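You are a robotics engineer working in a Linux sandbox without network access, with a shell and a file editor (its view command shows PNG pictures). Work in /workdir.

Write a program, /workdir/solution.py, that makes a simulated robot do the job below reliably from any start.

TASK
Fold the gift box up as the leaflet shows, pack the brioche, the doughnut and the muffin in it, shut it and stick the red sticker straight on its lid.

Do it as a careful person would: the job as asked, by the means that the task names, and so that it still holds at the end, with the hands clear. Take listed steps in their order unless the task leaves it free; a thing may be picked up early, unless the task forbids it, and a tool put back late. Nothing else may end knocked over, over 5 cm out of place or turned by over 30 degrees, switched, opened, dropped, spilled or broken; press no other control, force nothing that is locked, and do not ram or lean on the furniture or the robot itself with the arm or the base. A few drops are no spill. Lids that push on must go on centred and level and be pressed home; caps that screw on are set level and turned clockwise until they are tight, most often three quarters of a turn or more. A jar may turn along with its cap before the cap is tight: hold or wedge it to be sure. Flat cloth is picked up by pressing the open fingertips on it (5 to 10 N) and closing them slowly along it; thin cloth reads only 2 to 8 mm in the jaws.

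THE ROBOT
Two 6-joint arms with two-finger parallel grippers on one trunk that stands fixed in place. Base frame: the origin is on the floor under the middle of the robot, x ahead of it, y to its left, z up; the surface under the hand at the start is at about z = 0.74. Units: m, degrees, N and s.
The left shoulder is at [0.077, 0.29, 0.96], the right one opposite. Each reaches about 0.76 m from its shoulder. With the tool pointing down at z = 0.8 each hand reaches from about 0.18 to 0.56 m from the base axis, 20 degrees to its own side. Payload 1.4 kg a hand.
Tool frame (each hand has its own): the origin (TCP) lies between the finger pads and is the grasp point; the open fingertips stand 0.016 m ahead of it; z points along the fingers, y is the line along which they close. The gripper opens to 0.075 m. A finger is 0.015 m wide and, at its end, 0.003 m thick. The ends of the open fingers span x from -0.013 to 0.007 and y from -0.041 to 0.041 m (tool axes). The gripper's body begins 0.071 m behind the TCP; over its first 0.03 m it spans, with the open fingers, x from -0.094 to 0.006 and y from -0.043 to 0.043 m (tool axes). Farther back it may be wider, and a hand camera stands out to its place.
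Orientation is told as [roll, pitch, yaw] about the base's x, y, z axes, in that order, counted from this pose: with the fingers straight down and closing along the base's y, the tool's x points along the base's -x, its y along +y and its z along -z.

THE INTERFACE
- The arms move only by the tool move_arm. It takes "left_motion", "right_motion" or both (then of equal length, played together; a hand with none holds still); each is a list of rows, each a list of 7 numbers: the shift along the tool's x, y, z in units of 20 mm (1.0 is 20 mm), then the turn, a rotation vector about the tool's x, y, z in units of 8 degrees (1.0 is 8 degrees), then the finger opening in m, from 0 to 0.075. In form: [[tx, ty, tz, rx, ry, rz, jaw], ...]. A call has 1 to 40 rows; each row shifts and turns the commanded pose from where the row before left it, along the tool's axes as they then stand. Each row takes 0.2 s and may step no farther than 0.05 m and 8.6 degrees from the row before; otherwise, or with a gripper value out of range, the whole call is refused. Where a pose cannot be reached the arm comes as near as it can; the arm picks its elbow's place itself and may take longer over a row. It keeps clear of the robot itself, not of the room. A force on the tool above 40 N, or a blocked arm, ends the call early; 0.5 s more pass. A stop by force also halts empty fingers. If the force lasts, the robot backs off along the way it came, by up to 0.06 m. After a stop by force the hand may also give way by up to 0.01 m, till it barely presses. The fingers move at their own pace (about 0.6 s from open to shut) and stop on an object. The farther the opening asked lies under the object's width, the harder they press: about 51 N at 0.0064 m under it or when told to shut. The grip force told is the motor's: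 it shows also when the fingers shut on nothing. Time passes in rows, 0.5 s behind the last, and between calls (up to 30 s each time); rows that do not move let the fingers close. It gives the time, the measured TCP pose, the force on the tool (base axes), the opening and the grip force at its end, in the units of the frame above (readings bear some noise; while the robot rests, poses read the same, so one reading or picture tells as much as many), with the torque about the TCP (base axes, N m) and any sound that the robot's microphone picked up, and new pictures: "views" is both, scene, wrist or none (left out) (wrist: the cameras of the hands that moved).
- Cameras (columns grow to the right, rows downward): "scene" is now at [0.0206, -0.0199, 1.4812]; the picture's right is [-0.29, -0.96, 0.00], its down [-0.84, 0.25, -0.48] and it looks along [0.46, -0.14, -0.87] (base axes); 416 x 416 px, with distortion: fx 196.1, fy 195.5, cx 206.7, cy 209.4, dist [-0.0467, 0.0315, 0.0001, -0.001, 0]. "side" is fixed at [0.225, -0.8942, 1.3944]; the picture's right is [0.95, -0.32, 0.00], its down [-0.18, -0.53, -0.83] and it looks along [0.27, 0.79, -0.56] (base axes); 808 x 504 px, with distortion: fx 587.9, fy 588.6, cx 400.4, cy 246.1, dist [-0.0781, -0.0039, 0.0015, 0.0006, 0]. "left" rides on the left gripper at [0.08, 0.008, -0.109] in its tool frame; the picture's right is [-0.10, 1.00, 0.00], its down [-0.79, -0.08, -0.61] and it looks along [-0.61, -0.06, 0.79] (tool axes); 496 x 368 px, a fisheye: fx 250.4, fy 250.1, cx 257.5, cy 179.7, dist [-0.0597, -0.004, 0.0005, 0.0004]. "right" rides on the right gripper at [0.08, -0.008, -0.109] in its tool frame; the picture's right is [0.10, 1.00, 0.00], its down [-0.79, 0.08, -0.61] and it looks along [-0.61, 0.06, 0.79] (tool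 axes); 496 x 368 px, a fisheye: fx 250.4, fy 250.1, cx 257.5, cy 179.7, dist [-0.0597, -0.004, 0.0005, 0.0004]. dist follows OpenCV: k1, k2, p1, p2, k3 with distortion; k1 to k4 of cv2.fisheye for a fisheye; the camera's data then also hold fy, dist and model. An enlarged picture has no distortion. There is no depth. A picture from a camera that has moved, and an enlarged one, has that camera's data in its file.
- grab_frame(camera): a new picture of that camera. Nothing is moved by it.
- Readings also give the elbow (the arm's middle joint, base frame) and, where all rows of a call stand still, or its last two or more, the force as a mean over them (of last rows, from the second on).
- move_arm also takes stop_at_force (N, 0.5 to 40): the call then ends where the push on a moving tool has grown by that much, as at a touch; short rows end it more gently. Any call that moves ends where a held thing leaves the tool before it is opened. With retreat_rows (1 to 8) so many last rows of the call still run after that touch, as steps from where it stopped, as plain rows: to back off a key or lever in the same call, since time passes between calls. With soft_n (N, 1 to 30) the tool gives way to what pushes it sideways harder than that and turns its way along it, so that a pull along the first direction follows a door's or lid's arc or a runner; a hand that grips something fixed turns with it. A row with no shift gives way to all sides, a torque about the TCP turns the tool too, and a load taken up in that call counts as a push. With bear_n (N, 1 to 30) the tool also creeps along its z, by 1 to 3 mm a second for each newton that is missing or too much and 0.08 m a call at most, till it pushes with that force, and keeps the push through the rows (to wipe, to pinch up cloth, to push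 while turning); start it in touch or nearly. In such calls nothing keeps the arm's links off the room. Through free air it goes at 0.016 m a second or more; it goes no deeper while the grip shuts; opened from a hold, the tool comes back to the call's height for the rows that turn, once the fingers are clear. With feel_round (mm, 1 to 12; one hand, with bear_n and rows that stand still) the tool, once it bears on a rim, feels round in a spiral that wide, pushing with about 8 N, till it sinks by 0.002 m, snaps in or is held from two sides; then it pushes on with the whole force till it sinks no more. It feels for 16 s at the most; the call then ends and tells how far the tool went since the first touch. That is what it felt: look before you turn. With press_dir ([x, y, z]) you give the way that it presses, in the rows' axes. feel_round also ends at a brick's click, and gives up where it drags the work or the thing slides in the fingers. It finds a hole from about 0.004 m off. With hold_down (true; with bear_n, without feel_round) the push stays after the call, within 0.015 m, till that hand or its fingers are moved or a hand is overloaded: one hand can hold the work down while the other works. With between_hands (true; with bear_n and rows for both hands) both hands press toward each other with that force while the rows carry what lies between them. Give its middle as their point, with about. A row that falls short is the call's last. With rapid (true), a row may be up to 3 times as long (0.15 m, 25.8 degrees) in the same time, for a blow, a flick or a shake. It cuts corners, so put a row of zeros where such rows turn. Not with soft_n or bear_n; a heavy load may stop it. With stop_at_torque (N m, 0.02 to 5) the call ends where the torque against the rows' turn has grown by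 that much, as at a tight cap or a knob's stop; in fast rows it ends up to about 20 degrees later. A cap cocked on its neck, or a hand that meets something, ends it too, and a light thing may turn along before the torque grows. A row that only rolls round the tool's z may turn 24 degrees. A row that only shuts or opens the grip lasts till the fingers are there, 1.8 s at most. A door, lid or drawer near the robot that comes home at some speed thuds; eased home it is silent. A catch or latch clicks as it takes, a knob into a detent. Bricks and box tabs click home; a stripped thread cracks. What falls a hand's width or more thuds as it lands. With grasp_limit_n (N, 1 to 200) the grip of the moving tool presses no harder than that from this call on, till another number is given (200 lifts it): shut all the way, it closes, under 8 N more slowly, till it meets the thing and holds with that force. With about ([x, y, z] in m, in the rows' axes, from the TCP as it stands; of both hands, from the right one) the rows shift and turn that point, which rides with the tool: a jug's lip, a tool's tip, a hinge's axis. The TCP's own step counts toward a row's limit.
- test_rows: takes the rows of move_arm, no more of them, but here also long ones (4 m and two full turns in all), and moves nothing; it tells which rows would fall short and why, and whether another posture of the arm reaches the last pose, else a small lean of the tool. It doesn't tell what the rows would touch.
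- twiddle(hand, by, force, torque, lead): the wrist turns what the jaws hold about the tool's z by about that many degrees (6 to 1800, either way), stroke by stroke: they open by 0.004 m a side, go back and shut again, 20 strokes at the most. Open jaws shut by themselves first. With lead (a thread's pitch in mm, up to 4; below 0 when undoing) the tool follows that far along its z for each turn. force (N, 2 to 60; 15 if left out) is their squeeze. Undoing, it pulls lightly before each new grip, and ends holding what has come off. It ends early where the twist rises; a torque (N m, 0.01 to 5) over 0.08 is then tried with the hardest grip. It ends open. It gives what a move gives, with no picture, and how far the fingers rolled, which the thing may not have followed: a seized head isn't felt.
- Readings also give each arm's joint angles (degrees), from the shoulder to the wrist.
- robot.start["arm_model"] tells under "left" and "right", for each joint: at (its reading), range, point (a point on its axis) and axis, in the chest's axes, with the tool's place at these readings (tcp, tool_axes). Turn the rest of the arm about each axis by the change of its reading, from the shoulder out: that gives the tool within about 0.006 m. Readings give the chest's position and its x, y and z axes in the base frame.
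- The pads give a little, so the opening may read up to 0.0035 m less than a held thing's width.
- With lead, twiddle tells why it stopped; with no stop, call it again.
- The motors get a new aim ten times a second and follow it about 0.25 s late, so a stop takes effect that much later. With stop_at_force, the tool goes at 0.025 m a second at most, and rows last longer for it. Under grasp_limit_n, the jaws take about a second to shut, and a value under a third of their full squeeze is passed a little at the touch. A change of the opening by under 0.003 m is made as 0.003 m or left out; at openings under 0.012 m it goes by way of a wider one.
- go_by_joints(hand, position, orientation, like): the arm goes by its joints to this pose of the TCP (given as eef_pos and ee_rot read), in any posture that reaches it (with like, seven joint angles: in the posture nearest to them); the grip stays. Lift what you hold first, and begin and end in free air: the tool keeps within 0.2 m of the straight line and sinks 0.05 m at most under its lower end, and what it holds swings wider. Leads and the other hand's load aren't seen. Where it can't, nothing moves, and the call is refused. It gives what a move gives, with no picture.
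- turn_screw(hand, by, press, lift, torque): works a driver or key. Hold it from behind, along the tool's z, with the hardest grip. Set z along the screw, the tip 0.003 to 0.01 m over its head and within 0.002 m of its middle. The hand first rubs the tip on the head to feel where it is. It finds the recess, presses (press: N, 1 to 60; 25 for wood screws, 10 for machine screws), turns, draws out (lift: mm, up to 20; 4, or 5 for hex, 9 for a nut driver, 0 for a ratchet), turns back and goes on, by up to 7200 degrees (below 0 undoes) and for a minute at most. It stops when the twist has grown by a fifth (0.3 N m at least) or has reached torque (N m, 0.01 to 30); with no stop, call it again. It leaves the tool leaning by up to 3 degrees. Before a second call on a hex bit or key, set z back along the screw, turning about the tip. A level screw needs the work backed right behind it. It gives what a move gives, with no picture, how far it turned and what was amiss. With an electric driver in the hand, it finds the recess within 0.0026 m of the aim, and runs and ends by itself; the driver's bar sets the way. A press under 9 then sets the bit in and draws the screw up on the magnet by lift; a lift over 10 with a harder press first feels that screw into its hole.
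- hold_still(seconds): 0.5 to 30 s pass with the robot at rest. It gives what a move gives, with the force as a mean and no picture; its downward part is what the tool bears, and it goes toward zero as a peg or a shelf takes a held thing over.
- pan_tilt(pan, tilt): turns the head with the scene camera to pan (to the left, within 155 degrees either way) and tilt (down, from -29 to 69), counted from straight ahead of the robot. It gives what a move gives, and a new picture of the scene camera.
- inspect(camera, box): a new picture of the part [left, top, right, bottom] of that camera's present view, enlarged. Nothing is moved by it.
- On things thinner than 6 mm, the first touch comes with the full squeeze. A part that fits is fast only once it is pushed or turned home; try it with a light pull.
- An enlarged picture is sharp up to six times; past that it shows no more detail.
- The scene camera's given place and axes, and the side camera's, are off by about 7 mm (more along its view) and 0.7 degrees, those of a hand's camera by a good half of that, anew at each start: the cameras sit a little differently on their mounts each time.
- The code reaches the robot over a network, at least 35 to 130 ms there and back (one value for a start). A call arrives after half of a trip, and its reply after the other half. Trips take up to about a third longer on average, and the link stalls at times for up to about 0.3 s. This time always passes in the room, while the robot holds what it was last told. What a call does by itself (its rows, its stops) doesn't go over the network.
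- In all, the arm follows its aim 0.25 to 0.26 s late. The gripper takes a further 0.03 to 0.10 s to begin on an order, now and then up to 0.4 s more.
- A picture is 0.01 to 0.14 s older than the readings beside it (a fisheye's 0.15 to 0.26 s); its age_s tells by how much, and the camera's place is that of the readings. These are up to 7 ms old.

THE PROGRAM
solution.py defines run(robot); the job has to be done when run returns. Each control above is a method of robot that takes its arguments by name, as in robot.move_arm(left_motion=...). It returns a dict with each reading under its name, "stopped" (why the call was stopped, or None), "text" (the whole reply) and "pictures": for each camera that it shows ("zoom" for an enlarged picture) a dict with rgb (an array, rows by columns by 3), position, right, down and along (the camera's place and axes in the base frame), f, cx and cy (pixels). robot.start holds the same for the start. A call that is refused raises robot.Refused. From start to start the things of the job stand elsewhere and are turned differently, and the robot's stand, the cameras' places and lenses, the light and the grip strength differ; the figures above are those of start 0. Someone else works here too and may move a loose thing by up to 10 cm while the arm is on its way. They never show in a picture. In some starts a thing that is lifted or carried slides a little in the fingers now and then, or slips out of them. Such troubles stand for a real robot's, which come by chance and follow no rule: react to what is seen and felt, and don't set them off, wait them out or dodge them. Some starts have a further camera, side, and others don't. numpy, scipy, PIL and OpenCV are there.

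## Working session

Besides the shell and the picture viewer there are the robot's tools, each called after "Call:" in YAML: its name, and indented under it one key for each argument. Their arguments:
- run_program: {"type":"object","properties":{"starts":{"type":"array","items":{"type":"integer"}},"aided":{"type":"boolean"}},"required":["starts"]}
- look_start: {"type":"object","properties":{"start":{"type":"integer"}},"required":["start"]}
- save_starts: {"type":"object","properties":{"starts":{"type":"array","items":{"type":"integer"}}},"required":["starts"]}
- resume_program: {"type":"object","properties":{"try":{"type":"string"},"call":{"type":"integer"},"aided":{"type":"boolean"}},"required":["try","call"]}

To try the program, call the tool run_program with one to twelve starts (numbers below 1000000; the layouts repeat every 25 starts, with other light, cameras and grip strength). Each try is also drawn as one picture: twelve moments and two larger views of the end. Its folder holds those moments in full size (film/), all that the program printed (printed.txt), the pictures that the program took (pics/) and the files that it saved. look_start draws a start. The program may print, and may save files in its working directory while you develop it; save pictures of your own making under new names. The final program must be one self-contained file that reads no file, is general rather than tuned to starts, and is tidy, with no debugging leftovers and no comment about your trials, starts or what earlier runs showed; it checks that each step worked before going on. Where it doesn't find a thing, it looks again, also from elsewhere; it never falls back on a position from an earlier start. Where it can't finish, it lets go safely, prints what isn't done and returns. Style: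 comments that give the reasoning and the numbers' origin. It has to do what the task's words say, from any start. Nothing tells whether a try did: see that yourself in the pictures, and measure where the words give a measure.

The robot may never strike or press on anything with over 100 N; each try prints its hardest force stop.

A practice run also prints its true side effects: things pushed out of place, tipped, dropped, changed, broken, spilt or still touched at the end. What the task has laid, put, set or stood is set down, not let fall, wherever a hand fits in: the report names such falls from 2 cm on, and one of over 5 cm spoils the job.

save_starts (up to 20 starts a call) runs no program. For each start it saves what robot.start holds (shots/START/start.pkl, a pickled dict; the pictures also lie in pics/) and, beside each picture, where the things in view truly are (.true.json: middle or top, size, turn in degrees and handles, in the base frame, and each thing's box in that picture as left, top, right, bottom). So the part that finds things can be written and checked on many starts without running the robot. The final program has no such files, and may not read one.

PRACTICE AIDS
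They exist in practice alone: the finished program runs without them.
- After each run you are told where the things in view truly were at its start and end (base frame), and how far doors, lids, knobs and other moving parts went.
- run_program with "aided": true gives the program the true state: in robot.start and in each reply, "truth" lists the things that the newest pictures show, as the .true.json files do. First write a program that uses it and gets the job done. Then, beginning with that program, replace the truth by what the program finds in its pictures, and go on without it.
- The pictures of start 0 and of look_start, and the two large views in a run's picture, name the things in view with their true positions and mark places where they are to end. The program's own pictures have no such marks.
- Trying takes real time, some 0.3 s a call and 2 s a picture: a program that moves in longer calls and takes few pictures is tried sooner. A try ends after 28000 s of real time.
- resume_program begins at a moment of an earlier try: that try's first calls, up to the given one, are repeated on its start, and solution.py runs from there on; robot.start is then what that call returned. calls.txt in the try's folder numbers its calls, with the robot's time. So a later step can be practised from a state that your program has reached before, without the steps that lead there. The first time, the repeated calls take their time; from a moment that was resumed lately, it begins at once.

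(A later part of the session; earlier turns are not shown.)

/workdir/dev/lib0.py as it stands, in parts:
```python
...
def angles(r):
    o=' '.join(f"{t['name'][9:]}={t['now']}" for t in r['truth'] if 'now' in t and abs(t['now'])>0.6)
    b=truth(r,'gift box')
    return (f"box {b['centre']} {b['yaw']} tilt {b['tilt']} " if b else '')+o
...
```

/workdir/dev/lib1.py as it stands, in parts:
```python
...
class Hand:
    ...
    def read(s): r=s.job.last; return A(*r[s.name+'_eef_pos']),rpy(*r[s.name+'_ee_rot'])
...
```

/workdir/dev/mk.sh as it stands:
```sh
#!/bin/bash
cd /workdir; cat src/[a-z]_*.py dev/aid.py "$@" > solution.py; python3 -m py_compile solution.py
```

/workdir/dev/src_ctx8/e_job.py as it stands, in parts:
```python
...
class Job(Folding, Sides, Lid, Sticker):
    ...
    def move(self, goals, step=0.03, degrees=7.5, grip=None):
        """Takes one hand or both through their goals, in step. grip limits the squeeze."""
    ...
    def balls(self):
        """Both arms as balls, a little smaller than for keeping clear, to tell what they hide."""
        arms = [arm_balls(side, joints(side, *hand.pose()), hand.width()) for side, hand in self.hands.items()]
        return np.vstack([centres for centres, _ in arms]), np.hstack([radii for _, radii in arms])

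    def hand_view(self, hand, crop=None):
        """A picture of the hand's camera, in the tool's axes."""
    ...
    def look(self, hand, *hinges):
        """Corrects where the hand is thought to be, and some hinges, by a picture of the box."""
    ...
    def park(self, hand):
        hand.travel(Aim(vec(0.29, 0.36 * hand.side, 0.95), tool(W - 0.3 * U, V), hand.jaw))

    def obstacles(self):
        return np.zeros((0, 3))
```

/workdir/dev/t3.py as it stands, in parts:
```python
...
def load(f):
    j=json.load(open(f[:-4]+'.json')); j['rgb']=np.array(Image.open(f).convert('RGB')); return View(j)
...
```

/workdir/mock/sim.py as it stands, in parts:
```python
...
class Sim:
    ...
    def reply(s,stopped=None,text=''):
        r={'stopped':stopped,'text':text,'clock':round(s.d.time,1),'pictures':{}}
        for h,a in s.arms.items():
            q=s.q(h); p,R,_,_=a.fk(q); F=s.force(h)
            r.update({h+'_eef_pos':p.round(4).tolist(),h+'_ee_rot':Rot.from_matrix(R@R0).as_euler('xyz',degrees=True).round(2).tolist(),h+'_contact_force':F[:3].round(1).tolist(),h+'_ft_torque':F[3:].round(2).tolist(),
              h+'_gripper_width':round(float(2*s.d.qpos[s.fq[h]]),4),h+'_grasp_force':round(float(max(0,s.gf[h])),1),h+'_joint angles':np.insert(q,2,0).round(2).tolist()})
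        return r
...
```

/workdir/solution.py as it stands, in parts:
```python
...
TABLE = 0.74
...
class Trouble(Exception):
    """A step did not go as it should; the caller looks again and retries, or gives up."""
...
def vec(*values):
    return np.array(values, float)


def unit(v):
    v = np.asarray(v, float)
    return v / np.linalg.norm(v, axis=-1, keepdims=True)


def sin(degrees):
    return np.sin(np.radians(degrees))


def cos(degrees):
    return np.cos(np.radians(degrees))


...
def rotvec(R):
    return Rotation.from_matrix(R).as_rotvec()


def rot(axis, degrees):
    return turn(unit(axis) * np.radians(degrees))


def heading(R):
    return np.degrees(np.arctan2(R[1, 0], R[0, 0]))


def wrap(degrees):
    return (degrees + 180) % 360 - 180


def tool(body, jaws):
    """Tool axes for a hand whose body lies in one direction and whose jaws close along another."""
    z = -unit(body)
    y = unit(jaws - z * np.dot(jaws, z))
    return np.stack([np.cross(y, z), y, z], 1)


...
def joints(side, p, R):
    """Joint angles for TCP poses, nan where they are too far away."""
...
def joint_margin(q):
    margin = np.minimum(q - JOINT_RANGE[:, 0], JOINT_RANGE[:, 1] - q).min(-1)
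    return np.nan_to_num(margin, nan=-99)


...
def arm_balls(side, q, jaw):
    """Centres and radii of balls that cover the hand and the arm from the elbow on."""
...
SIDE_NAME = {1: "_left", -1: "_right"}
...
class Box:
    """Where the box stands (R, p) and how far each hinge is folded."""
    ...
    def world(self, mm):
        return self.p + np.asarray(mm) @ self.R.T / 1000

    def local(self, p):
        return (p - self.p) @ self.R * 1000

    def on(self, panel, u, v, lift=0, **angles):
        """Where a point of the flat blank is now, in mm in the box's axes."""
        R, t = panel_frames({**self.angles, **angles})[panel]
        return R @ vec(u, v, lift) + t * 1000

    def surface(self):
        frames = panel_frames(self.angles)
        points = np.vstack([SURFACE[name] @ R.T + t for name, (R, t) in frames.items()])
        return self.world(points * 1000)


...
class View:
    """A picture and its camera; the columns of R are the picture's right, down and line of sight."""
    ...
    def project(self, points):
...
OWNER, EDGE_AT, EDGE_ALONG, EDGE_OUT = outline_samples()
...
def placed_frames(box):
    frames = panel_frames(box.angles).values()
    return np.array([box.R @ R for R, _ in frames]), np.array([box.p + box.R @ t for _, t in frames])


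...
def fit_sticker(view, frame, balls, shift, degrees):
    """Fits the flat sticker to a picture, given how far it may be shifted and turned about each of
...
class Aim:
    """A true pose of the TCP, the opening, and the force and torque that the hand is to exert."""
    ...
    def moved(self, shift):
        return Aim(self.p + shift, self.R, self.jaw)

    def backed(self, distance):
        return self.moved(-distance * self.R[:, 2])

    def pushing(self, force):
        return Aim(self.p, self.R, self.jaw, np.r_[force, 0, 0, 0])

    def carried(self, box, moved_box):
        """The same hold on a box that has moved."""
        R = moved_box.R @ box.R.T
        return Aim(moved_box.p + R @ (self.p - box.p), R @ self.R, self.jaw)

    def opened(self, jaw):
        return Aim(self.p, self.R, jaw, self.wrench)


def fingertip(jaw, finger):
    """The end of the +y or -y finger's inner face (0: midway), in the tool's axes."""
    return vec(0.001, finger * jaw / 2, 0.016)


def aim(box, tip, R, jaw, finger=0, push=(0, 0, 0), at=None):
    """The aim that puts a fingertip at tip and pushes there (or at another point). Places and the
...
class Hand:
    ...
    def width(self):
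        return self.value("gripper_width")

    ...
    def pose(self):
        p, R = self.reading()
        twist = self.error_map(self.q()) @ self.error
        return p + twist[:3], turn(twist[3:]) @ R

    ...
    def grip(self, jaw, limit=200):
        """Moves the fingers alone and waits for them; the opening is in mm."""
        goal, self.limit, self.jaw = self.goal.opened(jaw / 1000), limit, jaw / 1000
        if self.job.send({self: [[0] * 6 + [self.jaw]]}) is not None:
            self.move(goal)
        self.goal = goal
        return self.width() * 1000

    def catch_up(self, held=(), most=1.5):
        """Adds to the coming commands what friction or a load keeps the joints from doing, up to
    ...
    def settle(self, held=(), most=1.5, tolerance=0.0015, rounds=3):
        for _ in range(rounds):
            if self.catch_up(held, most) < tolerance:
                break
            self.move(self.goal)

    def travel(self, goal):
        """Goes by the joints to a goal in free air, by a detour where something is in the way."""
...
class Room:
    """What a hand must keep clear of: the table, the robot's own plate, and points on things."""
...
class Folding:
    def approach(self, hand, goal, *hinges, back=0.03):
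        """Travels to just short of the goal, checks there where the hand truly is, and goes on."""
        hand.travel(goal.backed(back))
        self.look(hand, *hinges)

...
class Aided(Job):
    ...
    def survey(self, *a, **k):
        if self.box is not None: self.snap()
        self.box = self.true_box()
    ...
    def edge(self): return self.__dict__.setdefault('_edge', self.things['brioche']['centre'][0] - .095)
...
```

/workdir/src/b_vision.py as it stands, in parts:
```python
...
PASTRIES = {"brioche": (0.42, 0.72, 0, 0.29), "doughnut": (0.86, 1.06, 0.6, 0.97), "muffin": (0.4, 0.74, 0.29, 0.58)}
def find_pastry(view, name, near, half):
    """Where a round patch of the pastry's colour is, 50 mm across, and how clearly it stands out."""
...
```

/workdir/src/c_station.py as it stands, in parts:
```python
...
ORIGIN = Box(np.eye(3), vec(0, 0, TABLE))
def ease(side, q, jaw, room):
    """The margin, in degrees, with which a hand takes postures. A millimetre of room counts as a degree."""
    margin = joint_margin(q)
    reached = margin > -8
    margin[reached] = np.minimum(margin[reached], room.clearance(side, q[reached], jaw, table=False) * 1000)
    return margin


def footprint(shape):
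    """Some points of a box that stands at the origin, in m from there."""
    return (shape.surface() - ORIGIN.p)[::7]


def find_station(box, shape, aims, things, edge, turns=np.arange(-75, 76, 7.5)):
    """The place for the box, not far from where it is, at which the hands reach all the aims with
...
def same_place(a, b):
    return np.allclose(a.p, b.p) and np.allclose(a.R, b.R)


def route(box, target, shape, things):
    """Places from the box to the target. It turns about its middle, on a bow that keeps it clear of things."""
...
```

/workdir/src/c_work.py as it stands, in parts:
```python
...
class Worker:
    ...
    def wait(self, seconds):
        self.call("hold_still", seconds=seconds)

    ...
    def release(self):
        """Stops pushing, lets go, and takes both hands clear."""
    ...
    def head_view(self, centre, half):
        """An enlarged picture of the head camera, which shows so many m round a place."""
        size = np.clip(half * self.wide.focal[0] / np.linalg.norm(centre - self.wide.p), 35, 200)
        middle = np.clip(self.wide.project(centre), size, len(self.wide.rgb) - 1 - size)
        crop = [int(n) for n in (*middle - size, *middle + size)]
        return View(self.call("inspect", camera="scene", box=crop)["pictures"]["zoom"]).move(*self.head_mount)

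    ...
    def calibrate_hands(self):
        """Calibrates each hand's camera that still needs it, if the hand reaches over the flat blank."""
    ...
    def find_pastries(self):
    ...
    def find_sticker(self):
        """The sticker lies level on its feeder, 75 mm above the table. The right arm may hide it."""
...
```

```bash
cd /workdir; rm src/d_*.py src/e_job.py; python3 - <<'E'
s=open('/workdir/src/c_station.py').read()
s=s.replace('''    return (shape.surface() - ORIGIN.p)[::7]
''','''    Rs, ts = placed_frames(shape)
    edges = np.einsum("nij,nj->ni", Rs[OWNER], EDGE_AT) + ts[OWNER]
    return np.vstack([edges[::5], shape.surface()[::23]]) - ORIGIN.p
''')
open('/workdir/src/c_station.py','w').write(s)
E
cat > src/d_move.py <<'E'


# ---------------------------------------------------------------- moving the pastries and the box

def leaning(side, outward, forward=0, camera=-1):
    """Tool axes with the jaws along the box's u and the camera inward (1: outward). The hand leans
    out to its side, and toward the lid, by so many degrees."""
    return rot(V, forward) @ rot(U, -side * outward) @ tool(W, camera * side * U)


def pastry_aim(place, yaw, height=0, jaw=34):
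    """The hand round a pastry. It leans by 35 degrees, which keeps it clear of the open lid."""
    return Aim(vec(*place[:2], TABLE + 0.021 + height / 1000), rot(W, yaw) @ rot(V, -35) @ tool(W, V), jaw / 1000)


def hold_aim(box, side, jaw=0):
    """The upright front wall in the jaws, 30 mm deep, on the hand's own side."""
    return aim(box, box.on("front", -78, 55 * side, front=87), leaning(side, 25, -3, 1), jaw)


class Mover(Worker):
    def best_yaw(self, *places):
        """The direction from which the left hand takes a pastry best at all these places, and its margin."""
        yaws = np.arange(-120, 46, 15)
        goals = [pastry_aim(place, yaw, height) for yaw in yaws for place in places for height in (12, 65)]
        q = joints(1, np.array([goal.p for goal in goals]), np.array([goal.R for goal in goals]))
        margins = np.minimum(ease(1, q, 0.07, self.room(self.hands[1])), 20).reshape(len(yaws), -1).min(1)
        best = np.argmax(margins - np.abs(yaws + 15) / 20)
        return yaws[best], margins[best]

    def take(self, name, *later):
        hand, place = self.hands[1], self.pastries.pop(name)

        def spot(half):
            view = self.hand_view(hand)
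            seen, score = find_pastry(view, name, vec(*place[:2], TABLE + 0.022), half)
            self.note_pastry(view, name, seen, score)
            if score < 0.4:
                raise Trouble(f"the left camera does not find the {name}")
            return seen

        for _ in range(3):
            yaw = self.best_yaw(place, *later)[0]
            hand.travel(pastry_aim(place, yaw, 60, 72))
            place, expected = spot(0.11), place
            if np.linalg.norm(place - expected) < 0.03:
                break
        hand.move(pastry_aim(place, yaw, 28, 72))
        hand.settle()
        place = spot(0.02)
        hand.move(pastry_aim(place, yaw, 28, 72), pastry_aim(place, yaw, 0, 72), step=0.012)
        hand.settle()
        # A pastry of 50 mm pushes back with about 1 N at 34 mm, far under what dents it.
        hand.grip(34, 4)
        self.note(f"taken {name} {yaw}", hand, name)
        hand.move(pastry_aim(place, yaw, 45), step=0.012)
        return place, yaw

    def set_down(self, place, yaw, floor=0):
        hand = self.hands[1]
        hand.move(pastry_aim(place, yaw, floor + 12), step=0.02)
        hand.settle()
        hand.move(pastry_aim(place, yaw, floor), step=0.008)
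        hand.settle(tolerance=0.003, rounds=1)
        self.note("put", hand, "pastry")
        hand.grip(58, 4)
        hand.move(pastry_aim(place, yaw, 70, 58), step=0.02)

    def put_aside(self, name, gap, work):
        """Takes a pastry to a spot with a wide gap, far to the left and not in line with the work."""
        place = self.pastries.pop(name)
        spots = np.mgrid[self.edge + 0.045:0.66:0.015, 0:self.left_edge - 0.042:0.008, place[2]:1].reshape(3, -1).T
        spots[:, 1] += self.left_edge - 0.042 - spots[:, 1].max()
        clear = np.minimum(gap(spots), cKDTree(self.obstacles()).query(spots)[0] - 0.025)
        cost = np.maximum(30 - 1000 * clear, 0)**2 / 100 - 25 * spots[:, 1] - 15 * np.minimum(np.abs(spots[:, 0] - work.p[0]), 0.16)
        reach = [joint_margin(joints(1, spots + 0.04 * W, pastry_aim(place, yaw).R)) for yaw in (-90, -45, 0)]
        spots = spots[np.argsort(cost + 99 * (np.max(reach, 0) < 12))[:90:2]]
        spot = next((spot for spot in spots if self.best_yaw(place, spot)[1] > 4), spots[0])
        self.pastries[name] = place
        yaw = self.take(name, spot)[1]
        self.hands[1].move(pastry_aim(spot, yaw, 45))
        self.set_down(spot, yaw)
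        self.find_pastries()

    def shape(self, **angles):
        return Box(ORIGIN.R, ORIGIN.p, {**self.box.angles, **angles})

    def station(self, shape, aims):
        return find_station(self.box, shape, aims, self.obstacles(), self.edge)

    def make_room(self, shape, aims):
        """The best place for the box, once the pastries that are in the way have been put aside."""
        target, cost = self.station(shape, aims)
        best, least = find_station(self.box, shape, aims, self.fixed, self.edge)
        if np.isinf(least):
            raise Trouble("there is no place on the table where the hands reach all that they must")
        # Moving pastries is only worth it for some 10 degrees or mm of margin.
        target = best if cost > least + 6 else target
        self.note(f"station {target.p[:2] * 1000} {heading(target.R):.0f} cost {cost:.1f} free {least:.1f}")
        swept = [place.p + footprint(shape) @ place.R.T for place in route(self.box, target, shape, self.fixed)]
        tree = cKDTree(np.vstack(swept)[:, :2])
        goals = [(side, goal.carried(ORIGIN, target)) for side, goal in aims]
        arms = [arm_balls(side, joints(side, goal.p, goal.R), goal.jaw) for side, goal in goals]
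        centres, radii = np.vstack([centres for centres, _ in arms]), np.hstack([radii for _, radii in arms])

        def gap(places):
            from_hands = np.nanmin(np.linalg.norm(places[:, None] - centres, axis=-1) - radii, 1)
            return np.minimum(tree.query(places[:, :2])[0], from_hands) - 0.028

        for name in sorted(self.pastries, key=lambda name: -self.pastries[name][0]) * 2:
            if name in self.pastries and gap(self.pastries[name][None])[0] < 0.008:
                self.let_go(self.hands[1])
                self.put_aside(name, gap, target)
        return target

    def pinch(self, hand, limit=200):
        """Shuts the jaws on the card, which is 1.5 mm thick and reads 1.2 to 2."""
        hand.grip(0, limit)
        self.check_grip(hand)

    def check_grip(self, hand):
        if not 0.0007 < hand.width() < 0.004:
            hand.holding = False
            raise Trouble(f"the {hand.name} hand does not have the card")

    def hold(self, hand):
        """Takes the box by its front wall."""
        if hand.holding:
            return
        self.let_go(self.hands[-hand.side])
        self.park(self.hands[-hand.side])
        self.approach(hand, hold_aim(self.box, hand.side, 40), 0.045, front=(60, 100))
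        hand.move(hold_aim(self.box, hand.side, 40))
        hand.settle()
        self.pinch(hand)
        hand.holding, self.box.angles["front"] = True, 87
        self.note("holding", hand)

    def let_go(self, hand):
        if hand.holding:
            hand.lag, hand.holding = np.zeros(6), False
            hand.move(hand.goal.backed(0))
            hand.grip(40)
            hand.move(hand.goal.backed(0.045))
            self.park(hand)
            self.survey()

    def carry(self, hand, target, shape):
        """Takes the box, which the hand holds, to another place, 4 mm above the table."""
        box, held = self.box, hand.goal
        if same_place(box, target):
            return
        places = route(box, target, shape, self.obstacles())
        hand.move(*[held.carried(box, place).moved(0.004 * W) for place in places], held.carried(box, target))
        hand.settle([W])
        self.box = Box(target.R, target.p, box.angles)
        self.note(f"carried {target.p[:2] * 1000} {heading(target.R):.0f}", hand)
        self.check_grip(hand)

    def move_box(self, holder, shape, aims):
        """Sets the box where the hands reach the aims, and leaves it in the holder's grip."""
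        target = self.make_room(shape, [*aims, (holder.side, hold_aim(shape, holder.side))])
        self.hold(holder)
        self.carry(holder, target, shape)
E
cat > src/e_walls.py <<'E'


# ---------------------------------------------------------------- the front and back walls
#
# A crease springs back by a good third, so each panel is bent far beyond where it is to stay:
# held at an angle for some seconds, it comes to rest at 0.63 times (angle - 7).

def pinch_aim(box, side, roll, press=0):
    """One fingertip presses on the base while the other pad carries the front wall's edge up."""
    now = box.angles["front"]
    inner = 70 - 56.2 * cos(now)
    # The edge keeps its place on the pad, since the pad's friction is far above the wall's slope.
    angle = roll + np.degrees(np.arcsin(min(0.95, sin(now) + inner / 56.2 * sin(roll))))
    jaw = inner * cos(roll) + 56.2 * cos(angle - roll)
    R = tool(sin(roll) * U + cos(roll) * W, side * U)
    return aim(box, (inner - 52, 35 * side, 1.5), R, jaw, side, -press * W)


def tipping_aim(box, side, tip_up, front, depth=32, jaw=0, press=0):
    """The front wall so many mm deep in the jaws, while the base is tipped up about the back crease."""
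    hinge, tipped = 52 * U, rot(V, tip_up)
    R = tipped @ rot(V, front) @ tool(-cos(38) * U + sin(38) * side * V, side * W)
    tip = hinge + tipped @ (box.on("front", depth - 108, 100 * side, front=front) - hinge)
    return aim(box, tip, R, jaw, 0, -press * W, at=hinge + 30 * U + 90 * side * V)


def pin_aim(box, side, force=0):
    """Shut fingers press the back wall on the table, leaning out of the front wall's way."""
    return aim(box, (84, 98 * side, 1.5), tool(W + 0.5 * side * V, -side * U), 0, 0, -force * W)


def tipped_up(box, back):
    """The box whose lid lies where that of this flat blank does, and whose base is tipped up."""
    return Box(box.R @ rot(V, back), box.world(52 * U - 52 * rot(V, back) @ U), {"back": back})


def raising_aims(side):
    return [(side, pinch_aim(ORIGIN, side, 32)), (side, tipping_aim(ORIGIN, side, 0, 66, jaw=62).backed(0.03)),
            (side, tipping_aim(ORIGIN, side, 78, 26)), (side, tipping_aim(ORIGIN, side, 55, 0, 74, 75)),
            (-side, pin_aim(ORIGIN, -side))]


class Walls(Mover):
    def slide(self, target):
        """Drags the flat blank towards a place under a fingertip of each hand, by 50 degrees at most."""
        box, room = self.box, Room(self.obstacles())
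        places = route(box, target, ORIGIN, self.obstacles())[:14]
        p, R = np.array([place.p for place in places]), np.array([place.R for place in places])

        def presses(side, spot, lean):
            tips = p + R @ vec(*spot, 1.5) / 1000
            axes = tool(W + lean * unit(vec(0.06, 0.3 * side, TABLE) - tips.mean(0)), rot(W, 20 * side) @ V)
            # The soft arm has to be told of the table's friction, or it would stay 20 mm behind.
            pushes = [-6 * W] + [-6 * W + 4 * unit(b - a + 1e-9) for a, b in zip(tips, tips[1:])]
            lever = axes @ fingertip(0, 0)
            path = [Aim(tip - lever, axes, 0, np.r_[push, np.cross(lever, push)]) for tip, push in zip(tips, pushes)]
            return path, min(15, ease(side, joints(side, tips - lever, axes), 0, room).min()) - 8 * lean

        def merit(pair):
            (left, left_ease), (right, right_ease) = pair
            apart = min(a.p[1] - b.p[1] for a, b in zip(left, right))
            return min(left_ease, right_ease, (apart - 0.19) * 300) + 10 * np.linalg.norm(left[0].p - right[0].p)

        # A big panel would spread the push to its corners, where the table's friction has more lever.
        spots = [(u, k * v) for u, v in ((-78, 135), (78, 135), (0, 145), (0, 203), (165, 128)) for k in (1, -1)]
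        options = [[presses(side, spot, lean) for spot in spots for lean in (0.15, 0.4, 0.7)] for side in self.hands]
        best = max(product(*options), key=merit)
        paths = {hand: path for hand, (path, _) in zip(self.hands.values(), best)}
        self.note(f"spots {[box.local(path[0].p)[:2].round() for path in paths.values()]} {merit(best):.0f}")
        self.park(self.hands[-1])
        for hand, path in paths.items():
            self.approach(hand, path[0], 0.025)
            hand.move(path[0].backed(0.008))
            hand.settle()
        self.move({hand: [path[0].backed(0), *path] for hand, path in paths.items()}, step=0.015)
        self.box = places[-1]
        self.note("slid", self.hands[1])
        self.move({hand: [path[-1].moved(0.04 * W)] for hand, path in paths.items()}, step=0.015)
        self.survey()

    def lift_front(self, hand):
        """One lift of the front wall, from over it. Each leaves it higher, so that the next gets a better grip."""
        box, side = self.box, hand.side
        flat = box.angles["front"] < 5
        start = pinch_aim(box, side, 0).moved(-0.0025 * box.R[:, 0]).opened(0.075)
        tips = box.local(start.p) - 16 * W
        # On the flat blank the push goes to the outer fingertip too, which has to get under the edge.
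        hand.move(aim(box, tips, box.R.T @ start.R, 75, 0, -24 * W, at=tips + (15 if flat else 33) * U), step=0.01)
        hand.grip(0, 9)
        self.note("shut", hand)
        hand.move(*[pinch_aim(box, side, roll, 22).opened(0) for roll in np.linspace(0, 22 if flat else 36, 8)[1:]], step=0.01)
        self.note("rolled", hand)
        if not flat:
            self.wait(2)
        hand.jaw = min(0.075, hand.width() + 0.003)
        hand.move(hand.goal.moved(0.005 * W).opened(hand.jaw), start.moved(0.05 * W + 0.005 * box.R[:, 0]))
        self.survey(front=(0, 75))

    def raise_front(self):
        self.survey(front=(0, 75))
        side = min(self.hands, key=lambda side: find_station(self.box, ORIGIN, raising_aims(side), self.fixed, self.edge)[1])
        for _ in range(7):
            target = self.make_room(ORIGIN, raising_aims(side))
            if same_place(target, self.box):
                break
            self.slide(target)
        self.calibrate_hands()
        hand = self.hands[side]
        self.park(self.hands[-side])
        for lifts in range(12):
            # From 26 degrees on a finger fits under the wall; more is safer.
            if self.box.angles["front"] > (40 if lifts < 6 else 26):
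                return hand
            over = lambda: pinch_aim(self.box, side, 0).moved(-0.0025 * self.box.R[:, 0]).opened(0.075)
            self.approach(hand, over(), front=(0, 75))
            hand.move(over().backed(0.008))
            hand.settle()
            self.look(hand)
            self.lift_front(hand)
        raise Trouble("the front wall stays down")

    def raise_back(self, hand):
        """Nothing gets a grip on the flat lid, so the base is turned over it, by the front wall."""
        box, side, other = self.box, hand.side, self.hands[-hand.side]
        at = lambda *args, **more: tipping_aim(box, side, *args, **more)
        self.park(hand)
        self.approach(other, pin_aim(box, -side), 0.025)
        other.move(pin_aim(box, -side).backed(0.006))
        other.settle()
        other.move(pin_aim(box, -side), pin_aim(box, -side, 12), step=0.01)
        start = at(0, 66, jaw=62).moved(box.R @ vec(-0.004, 0, -0.002))
        self.approach(hand, start)
        hand.move(start)
        hand.settle()
        hand.move(at(0, 66), step=0.002, grip=15)
        self.pinch(hand)
        self.note("grasped", hand)
        hand.move(at(12, 66), at(28, 57), at(45, 46), at(62, 36), at(78, 26), step=0.015)
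        hand.settle(most=3)
        self.wait(3)
        self.note("first", hand)
        self.check_grip(hand)
        # The front crease would give before the back one goes farther, so the jaws now take the base with it.
        hand.lag = np.zeros(6)
        hand.move(at(60, 30), at(42, 33))
        hand.grip(75)
        hand.move(at(55, 0, 74, 75), step=0.015)
        hand.settle()
        self.note("deep", hand)
        self.pinch(hand, 15)
        hand.move(at(70, 0, 74), grip=200)
        self.note("70", hand)
        other.move(other.goal.backed(0.03), step=0.015)
        self.box = tipped_up(box, 70)
        self.park(other)
        self.box = box
        hand.move(at(88, 0, 74))
        lying = tipped_up(ORIGIN, 90)
        self.carry(hand, self.station(lying, [(side, tipping_aim(ORIGIN, side, k, 0, 74)) for k in (88, 153)])[0], lying)
        box = self.box
        hand.move(at(95, 0, 74, press=6), at(120, 0, 74, press=6), at(140, 0, 74, press=8), at(151, 0, 74, press=9))
        hand.settle([W], 5, 0.004, 1)
        self.wait(6)
        self.note("held", hand)
        hand.lag = np.zeros(6)
        hand.move(at(120, 0, 74, press=4), at(90, 0, 74, press=1))
        hand.grip(60)
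        self.note("open", hand)
        hand.move(at(88, 15, 32, 60), step=0.015)
        self.pinch(hand)
        self.note("shallow", hand)
        aims = [(side, tipping_aim(ORIGIN, side, *angles)) for angles in ((88, 0), (0, 88), (0, 136))]
        self.carry(hand, self.station(Box(ORIGIN.R, ORIGIN.p, {"front": 88, "back": 30}), aims)[0], lying)
        box = self.box
        hand.move(at(60, 30), at(30, 60), at(0, 88, press=3), step=0.02)
        hand.settle([W])
        self.note("down", hand)
        hand.move(at(0, 100, press=5), at(0, 118, press=6), at(0, 136, press=7))
        hand.settle([W], 4, 0.003, 1)
        self.wait(5)
        self.note("over", hand)
        hand.lag = np.zeros(6)
        hand.move(at(0, 110, press=4), at(0, 82, press=1))
        hand.grip(40)
        hand.move(hand.goal.moved(0.045 * W))
        box.angles.update(front=80, back=63, lid=3)
        self.park(hand)
        self.survey(back=(30, 90), front=(45, 100), lid=(-9, 24))
        if self.box.angles["back"] < 50 or self.box.angles["front"] < 65:
            raise Trouble("the front and back walls do not stand")
E
cat > src/f_sides.py <<'E'


# ---------------------------------------------------------------- the ears and the side walls

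def ear_aim(box, side, wall, angle, off=5, force=0):
    """Shut fingers on the outside of an ear, 34 mm from its crease. At the back ear the hand leans
    out round the lid's wing, and then away from the lid."""
    name, end = f"{wall}_ear{SIDE_NAME[side]}", 1 if wall == "back" else -1
    height = np.interp(angle, (40, 130), (30, 15))
    tip, onward = (box.on(name, end * (52 + height), 147.5 * side, lift, **{name: angle}) for lift in (-off, 1 - off))
    if wall == "back":
        R = leaning(side, np.interp(angle, (40, 110), (38, 20)), np.interp(angle, (10, 100), (0, -23)))
    else:
        R = leaning(side, 22, np.interp(angle, (60, 145), (-12, 4)))
    return aim(box, tip, R, 0, 0, force * (onward - tip))


def nudge_aim(box, side, back, off=5):
    """Shut fingers behind the top of the open lid."""
    return aim(box, box.on("tuck", 238, 70 * side, -off, back=back, lid=0, tuck=0), leaning(side, 25), 0)


def flap_aim(box, side, v, z, lean, jaw=0, push=(0, 0, 0)):
    """The outer fingertip at a place beside the box, with the jaws across the side wall."""
    R = rot(U, -side * lean) @ rot(V, -25) @ tool(W, V)
    return aim(box, (-15, v * side, z), R, jaw, side, vec(*push) * (1, side, 1))


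class Sides(Walls):
    def fold_ear(self, hand, wall):
        box, side = self.box, hand.side
        name = f"{wall}_ear{SIDE_NAME[side]}"
        self.approach(hand, ear_aim(box, side, wall, 0, 16), 0.04, back=(50, 95))
        hand.move(ear_aim(box, side, wall, 0, 16))
        hand.settle()
        goals = []
        for angle in np.linspace(10, 150, 11):
            if wall == "back":
                # The push on the back ear first draws its wall upright and in the end leans it back.
                box.angles["back"] = np.interp(angle, (10, 40, 100, 150), (78, 86, 86, 80))
            goals.append(ear_aim(box, side, wall, angle, force=0.5 + angle / 120))
        hand.move(*goals, step=0.012)
        hand.settle()
        self.wait(4)
        self.note(name, hand)
        hand.lag = np.zeros(6)
        hand.move(*[ear_aim(box, side, wall, angle) for angle in (130, 110, 90, 70)], step=0.015)
        hand.move(hand.goal.backed(0.05))
        box.angles[name] = 86
        self.look(hand, back=(50, 95), **{name: (0, 100)})

    def draw_lid(self, hand):
        """The lid's weight has opened the back wall, whose ear would then prop up the side's top."""
        box, side = self.box, hand.side
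        start = nudge_aim(box, side, box.angles["back"], 22)
        hand.travel(start.moved(0.04 * W))
        hand.move(start, *[nudge_aim(box, side, k) for k in (85, 92, 100)], step=0.012)
        hand.settle()
        self.note("drawn", hand)
        hand.move(nudge_aim(box, side, 83, 12), nudge_aim(box, side, 83, 12).moved(0.04 * W), step=0.012)
        box.angles.update(back=83, lid=6)

    def roll_side(self, hand):
        """The holder tilts the box, so that a finger gets under the flap; that finger then raises the
        outer wall, while the other one curls the rest over the ears."""
        box, side, holder = self.box, hand.side, self.hands[-hand.side]
        at = lambda *args, **more: flap_aim(box, side, *args, **more)
        held, pivot, R = holder.goal, box.world((0, -116 * side, 0)), rot(box.R[:, 0], 7 * side)
        self.approach(hand, at(255, 16, 50), 0.02)
        holder.move(held.carried(box, Box(R @ box.R, pivot + R @ (box.p - pivot))))
        holder.settle([W], 3)
        hand.move(at(255, 14, 50))
        hand.settle()
        self.note("tilted", holder)
        hand.move(at(200, 14, 50), step=0.015)
        holder.lag = np.zeros(6)
        holder.move(*[held.backed(0)] * 3, held.pushing(-18 * W))
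        self.note("under", hand)
        hand.move(at(180, 34, 50), at(174, 38, 50, 48), at(151, 42, 52, 48), step=0.008)
        self.note("up", hand)
        hand.move(at(120, 42, 52, 48, (0, -2, 0)), step=0.008)
        hand.move(*[at(119, 42, lean, 40 + lean / 6, (0, -1.5, -1)) for lean in (38, 25, 12, 0)], degrees=4)
        hand.settle()
        self.note("over", hand)
        hand.move(at(118, 38, 0, 32), at(118, 30, 0, 26), at(118, 15, 0, 26), step=0.005)

    def lock_side(self, hand, clicks):
        """Squeezes the inner wall upright and wipes it down, till both its tabs have clicked home."""
        at = lambda *args, **more: flap_aim(self.box, hand.side, *args, **more)
        self.note("low", hand)
        hand.grip(0, 30)
        self.note("squeezed", hand)
        hand.grip(12)
        hand.move(at(118, 32, 0, 12))
        hand.grip(0, 15)
        for z, force in ((30, 8), (26, 14), (22, 16), (20, 19), (18, 22)):
            if self.clicks >= clicks + 2:
                break
            hand.move(at(113.5, z, 0, 0, (0, 0, -force)), step=0.01)
            self.note("pushed", hand)
        hand.move(hand.goal.backed(0))
        hand.grip(26)

    def build_side(self, hand):
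        side, holder, s = hand.side, self.hands[-hand.side], SIDE_NAME[hand.side]
        upright = self.shape(back=85)
        aims = [ear_aim(upright, side, wall, angle) for wall in ("back", "front") for angle in (0, 80, 150)]
        aims += [flap_aim(upright, side, *place) for place in ((272, 28, 50), (255, 14, 50), (120, 42, 50))]
        aims += [flap_aim(upright, side, 117, 14, 0, 0, (0, 0, -20)), nudge_aim(upright, side, 75, 22).moved(0.04 * W)]
        self.move_box(holder, upright, [(side, goal) for goal in aims])
        holder.move(holder.goal.pushing(-18 * W))
        self.survey()
        for wall in ("back", "front") * 2:
            if self.box.angles[f"{wall}_ear{s}"] < 70:
                self.fold_ear(hand, wall)
        if min(self.box.angles["back_ear" + s], self.box.angles["front_ear" + s]) < 60:
            raise Trouble(f"the {hand.name} ears do not stay in")
        if self.box.angles["back"] < 84:
            self.draw_lid(hand)
        clicks = self.clicks
        self.roll_side(hand)
        self.lock_side(hand, clicks)
        if self.clicks < clicks + 2:
            hand.move(flap_aim(self.box, side, 118, 15, 0, 26), step=0.005)
            self.lock_side(hand, clicks)
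        hand.move(hand.goal.moved(0.07 * W))
        self.note("rest", hand)
        if self.clicks < clicks + 2:
            raise Trouble(f"the {hand.name} side does not click home")
        self.box.angles.update({name + s: 90 for name in ("outer", "top", "inner", "front_ear", "back_ear")}, front=89, back=88, lid=0)
        self.park(hand)
E
cat > src/g_lid.py <<'E'


# ---------------------------------------------------------------- packing and shutting

def tuck_aim(box, side, angle, jaw=0, press=0):
    """The tuck flap 25 mm deep in the jaws."""
    tip = box.on("tuck", 235, 30 * side, tuck=angle)
    R = leaning(side, 20, 90 - box.angles["back"] - box.angles["lid"] - angle, 1)
    return aim(box, tip, R, jaw, 0, -press * W, at=box.on("lid", 209.3, 30 * side))


def wing_aim(box, side, angle, off=3):
    """The front finger on the outside of a wing, and the rear finger behind the lid."""
    name = "wing" + SIDE_NAME[side]
    tip = box.on(name, 160, 143 * side, -off, **{name: angle})
    jaw = box.on("lid", 160, 0)[0] - tip[0] + np.interp(angle, (90, 140), (12, 4))
    return aim(box, tip, leaning(side, 52), np.clip(jaw, 20, 70), side)


def backstop_aim(box, side, off=0, force=0):
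    """The flat side of the shut fingers behind the back wall; the hand lies out past the lid."""
    R = rot(W, -side * 3) @ rot(U, -side * 62) @ tool(W, V)
    return aim(box, (58.5 + off, 42 * side, 36), R, 0, 0, -force * U)


def tucking_aim(box, side, lid, tuck, off=1):
    """The front fingertip on the outside of the tuck flap and the rear one on the lid. The forces
    are those of the two creases."""
    tip = box.on("tuck", 240, -35 * side, -off, lid=lid, tuck=tuck)
    push = np.interp(tuck, (45, 110), (0, 2.5)) * rot(V, -lid - tuck) @ -U + lid / 28 * rot(V, -lid) @ -U
    R = leaning(side, 15, -np.clip(lid - 32, 0, 36), 1)
    return aim(box, tip, R, np.interp(tuck, (60, 100), (50, 36)), -side, push)


def lid_aim(box, side, lid, press=0):
    """The rear finger on the lid, and the front finger clear of the box."""
    return aim(box, box.on("lid", 180, -35 * side, -1, lid=lid), leaning(side, 15, -5, 1), 60, side, -press * W)


def shutting_aims(shape, side):
    aims = [tuck_aim(shape, side, 0, 50).backed(0.045), tuck_aim(shape, side, 84), lid_aim(shape, side, 90),
            tucking_aim(shape, side, 0, 45, 10).backed(0.035), tucking_aim(shape, side, 52, 103), tucking_aim(shape, side, 70, 106)]
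    return [(side, goal) for goal in aims] + [(-side, backstop_aim(shape, -side, 14).backed(back)) for back in (0, 0.03)]


class Lid(Sides):
    def pack(self, name):
        """Puts a pastry in the farthest free place: the box is 220 mm long inside, a pastry takes 66."""
        hand, box = self.hands[1], self.box
        v = max(range(-66, 67, 3), key=lambda v: min([62] + [abs(v - taken) for taken in self.packed.values()]))
        place, yaw = self.take(name)
        try:
            # The pastry passes 12 mm over the wall.
            hand.travel(pastry_aim(box.world((-25, 170, 0)), heading(box.R), 66))
            hand.move(pastry_aim(box.world((-15, v, 0)), heading(box.R), 68))
            self.look(hand)
        except Trouble:
            hand.travel(pastry_aim(place, yaw, 66))
            self.set_down(place, yaw)
            raise
        self.set_down(box.world((-5, v, 0)), heading(box.R), 1.5)
        self.note("packed", hand, name)

    def pack_pastries(self):
        self.survey()
        self.find_pastries()
        shape = self.shape()
        aims = [(1, pastry_aim(shape.world((-5, v, 0)), 0, height, 58)) for v in (-66, 66) for height in (0, 70)]
        aims += [(side, goal) for side in self.hands for goal in (wing_aim(shape, side, 0, 20), hold_aim(shape, side))]
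        if self.pastries and not same_place(self.make_room(shape, aims), self.box):
            self.move_box(self.holder(), shape, aims)
        for hand in self.hands.values():
            self.let_go(hand)
        for _ in range(5):
            if self.pastries:
                self.pack(min(self.pastries, key=lambda name: self.pastries[name][0]))
                self.find_pastries()
                self.survey()
        if len(self.packed) < len(PASTRIES):
            raise Trouble("not in the box: " + ", ".join(PASTRIES.keys() - self.packed.keys()))

    def holder(self):
        """The hand that holds the box, else the one that reaches it best."""
        def merit(hand):
            goal = hold_aim(self.box, hand.side)
            return 100 * hand.holding + joint_margin(joints(hand.side, goal.p, goal.R))
        return max(self.hands.values(), key=merit)

    def bend_wing(self, hand):
        box, side = self.box, hand.side
        name = "wing" + SIDE_NAME[side]
        at = lambda *args: wing_aim(box, side, *args)
        self.approach(hand, at(box.angles[name], 20), 0.035, lid=(-9, 15))
        start = box.angles[name]
        hand.move(at(start, 20))
        hand.settle()
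        hand.move(*[at(angle) for angle in (*np.arange(start, 90, 12), 100, 113, 126, 140)], step=0.012)
        # Only a wing that is squeezed flat on the lid springs back no farther than square.
        hand.grip(0, 15)
        self.wait(0.5)
        self.note("squeezed", hand)
        hand.move(*[at(angle) for angle in (140, 120, 100, 80)], at(80).backed(0.045), step=0.015)
        box.angles[name] = 95
        self.look(hand, **{name: (0, 110)})
        self.park(hand)

    def bend_wings(self):
        for side in (1, -1) * 2:
            if self.box.angles["wing" + SIDE_NAME[side]] < 86:
                shape = self.shape()
                aims = [(side, wing_aim(shape, side, angle, 20).backed(0.035)) for angle in (0, 80)] + [(side, wing_aim(shape, side, 140))]
                self.move_box(self.hands[-side], shape, aims + [(side, hold_aim(shape, side))])
                self.survey()
                self.bend_wing(self.hands[side])
        if min(self.box.angles["wing_left"], self.box.angles["wing_right"]) < 80:
            raise Trouble("the lid's wings do not stay bent")

    def bend_tuck(self, hand):
        """Bends the tuck flap only half way: its spring against the front wall is all that keeps the lid shut."""
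        box, side = self.box, hand.side
        self.approach(hand, tuck_aim(box, side, box.angles["tuck"], 50), 0.045, lid=(-9, 15))
        start = box.angles["tuck"]
        hand.move(tuck_aim(box, side, start, 50))
        hand.settle()
        self.pinch(hand)
        hand.move(*[tuck_aim(box, side, angle, press=6) for angle in np.linspace(start, 84, 11)])
        hand.settle()
        self.wait(3)
        self.note("bent", hand)
        hand.lag = np.zeros(6)
        hand.move(*[tuck_aim(box, side, angle, press=press) for angle, press in ((68, 5), (56, 3), (45, 0))])
        hand.grip(30)
        hand.move(hand.goal.backed(0.04))
        box.angles["tuck"] = 45
        self.park(hand)
        self.survey(tuck=(0, 80))

    def tuck_in(self, hand):
        """Brings the lid down with the tuck flap held in, while the other hand keeps the box from sliding away."""
        box, side, other = self.box, hand.side, self.hands[-hand.side]
        at = lambda *args, **more: tucking_aim(box, side, *args, **more)
        stop = lambda *args: backstop_aim(box, -side, *args)
        self.approach(other, stop(14))
        other.move(stop(10), stop(3), step=0.015)
        other.settle()
        lid, tuck = box.angles["lid"], box.angles["tuck"]
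        self.approach(hand, at(lid, tuck, off=10), 0.035, lid=(lid - 9, lid + 9), tuck=(30, 80))
        lid, tuck = box.angles["lid"], box.angles["tuck"]
        hand.move(at(lid, tuck, off=8))
        hand.settle()
        hand.move(*[at(angle, tuck + 12) for angle in np.linspace(lid, 48, 6)], step=0.015)
        other.move(stop(0))
        hand.settle()
        self.note("48", hand)
        # The flap's edge reaches the front wall's top at 56 degrees; by then it must be over 100 to pass inside.
        for lid, tuck in ((50, 76), (51, 92), (52, 103), (53, 108), (57, 108), (61, 108), (65, 108), (70, 106)):
            self.move({hand: [at(lid, tuck)], other: [stop(0, (tuck - 60) / 30)]}, step=0.008)
            self.note(f"{lid} {tuck}", hand)
            hand.catch_up(most=3)
            other.catch_up()
            if lid == 53:
                box.angles.update(lid=lid, tuck=tuck)
                self.look(hand, lid=(47, 59), tuck=(96, 114))
        other.lag = np.zeros(6)
        self.move({hand: [lid_aim(box, side, 72, 2)], other: [stop(2)]}, step=0.008)
        hand.move(lid_aim(box, side, 80, 3), lid_aim(box, side, 90, 6), step=0.008)
        self.wait(6)
        self.note("90", hand)
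        hand.move(lid_aim(box, side, 90).moved(0.06 * W), step=0.012)
        box.angles.update(lid=90, tuck=88)
        other.move(stop(15), stop(15).backed(0.05))
        self.park(hand)
        self.park(other)

    def shut(self, later_aims):
        """Shuts the lid, at a place where the hands reach the later aims as well."""
        if self.box.angles["lid"] > 20:
            self.survey(lid=(0, 93), tuck=(30, 100))
        shape = self.shape(lid=0)
        side = min(self.hands, key=lambda side: self.station(shape, shutting_aims(shape, side) + later_aims)[1])
        if self.box.angles["lid"] < 20:
            self.move_box(self.holder(), shape, shutting_aims(shape, side) + later_aims)
            self.let_go(self.holder())
        for _ in range(2):
            if self.box.angles["tuck"] < 32:
                self.bend_tuck(self.hands[side])
        if self.box.angles["lid"] < 86:
            self.tuck_in(self.hands[side])
            self.survey(lid=(30, 93))
        if self.box.angles["lid"] < 86:
            raise Trouble("the lid does not stay shut")
E
cat > src/h_sticker.py <<'E'


# ---------------------------------------------------------------- the sticker

def tab_aim(frame, hold, u, z, jaw=0):
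    """The lower fingertip near the sticker's end. The jaws slope by 45 degrees, since the arm cannot
    come in flatter at every feeder; hold tells the camera's side and how the hand leans sideways."""
    side, lean = hold
    return aim(frame, (u, 0, z), rot(V, -45) @ rot(U, lean) @ tool(W, side * U), jaw, -side)


def lid_top(box):
    return Box(box.R, box.world((0, 0, 57.5)))


def dab_aim(box, u, v, z=0, force=0):
    """The left hand's shut fingers on the shut lid."""
    return aim(lid_top(box), (u, v, z), leaning(1, 35, 0, 1), 0, 0, -force * W)


def sticking_aims(box, hold):
    aims = [(-1, tab_aim(lid_top(box), hold, u, z)) for u, z in ((0, 60), (-17, 5), (-50, 5))]
    return aims + [(1, dab_aim(box, *place)) for place in ((80, 50, 35), (25, -20), (-25, -20))]


class Labeller(Lid):
    def best_hold(self, box):
        """How the right hand reaches both the feeder and the lid of a box best."""
        room = Room(self.fixed)

        def margin(hold):
            goals = [tab_aim(self.sticker, hold, u, z) for u, z in ((-60, 16), (-40, 80))]
            goals += [goal for side, goal in sticking_aims(box, hold) if side < 0]
            q = joints(-1, np.array([goal.p for goal in goals]), np.array([goal.R for goal in goals]))
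            return min(ease(-1, q, 0.036, room).min(), 20) - abs(hold[1]) / 10
        return max(product((1, -1), range(-45, 46, 5)), key=margin)

    def spot_sticker(self, hand, frame, shift, degrees):
        """The sticker's frame as the hand's camera sees it."""
        seen, share = fit_sticker(self.hand_view(hand), frame, self.balls(), shift, degrees)
        self.note(f"sticker {frame.local(seen.p)} {np.degrees(rotvec(frame.R.T @ seen.R))} {share:.2f}")
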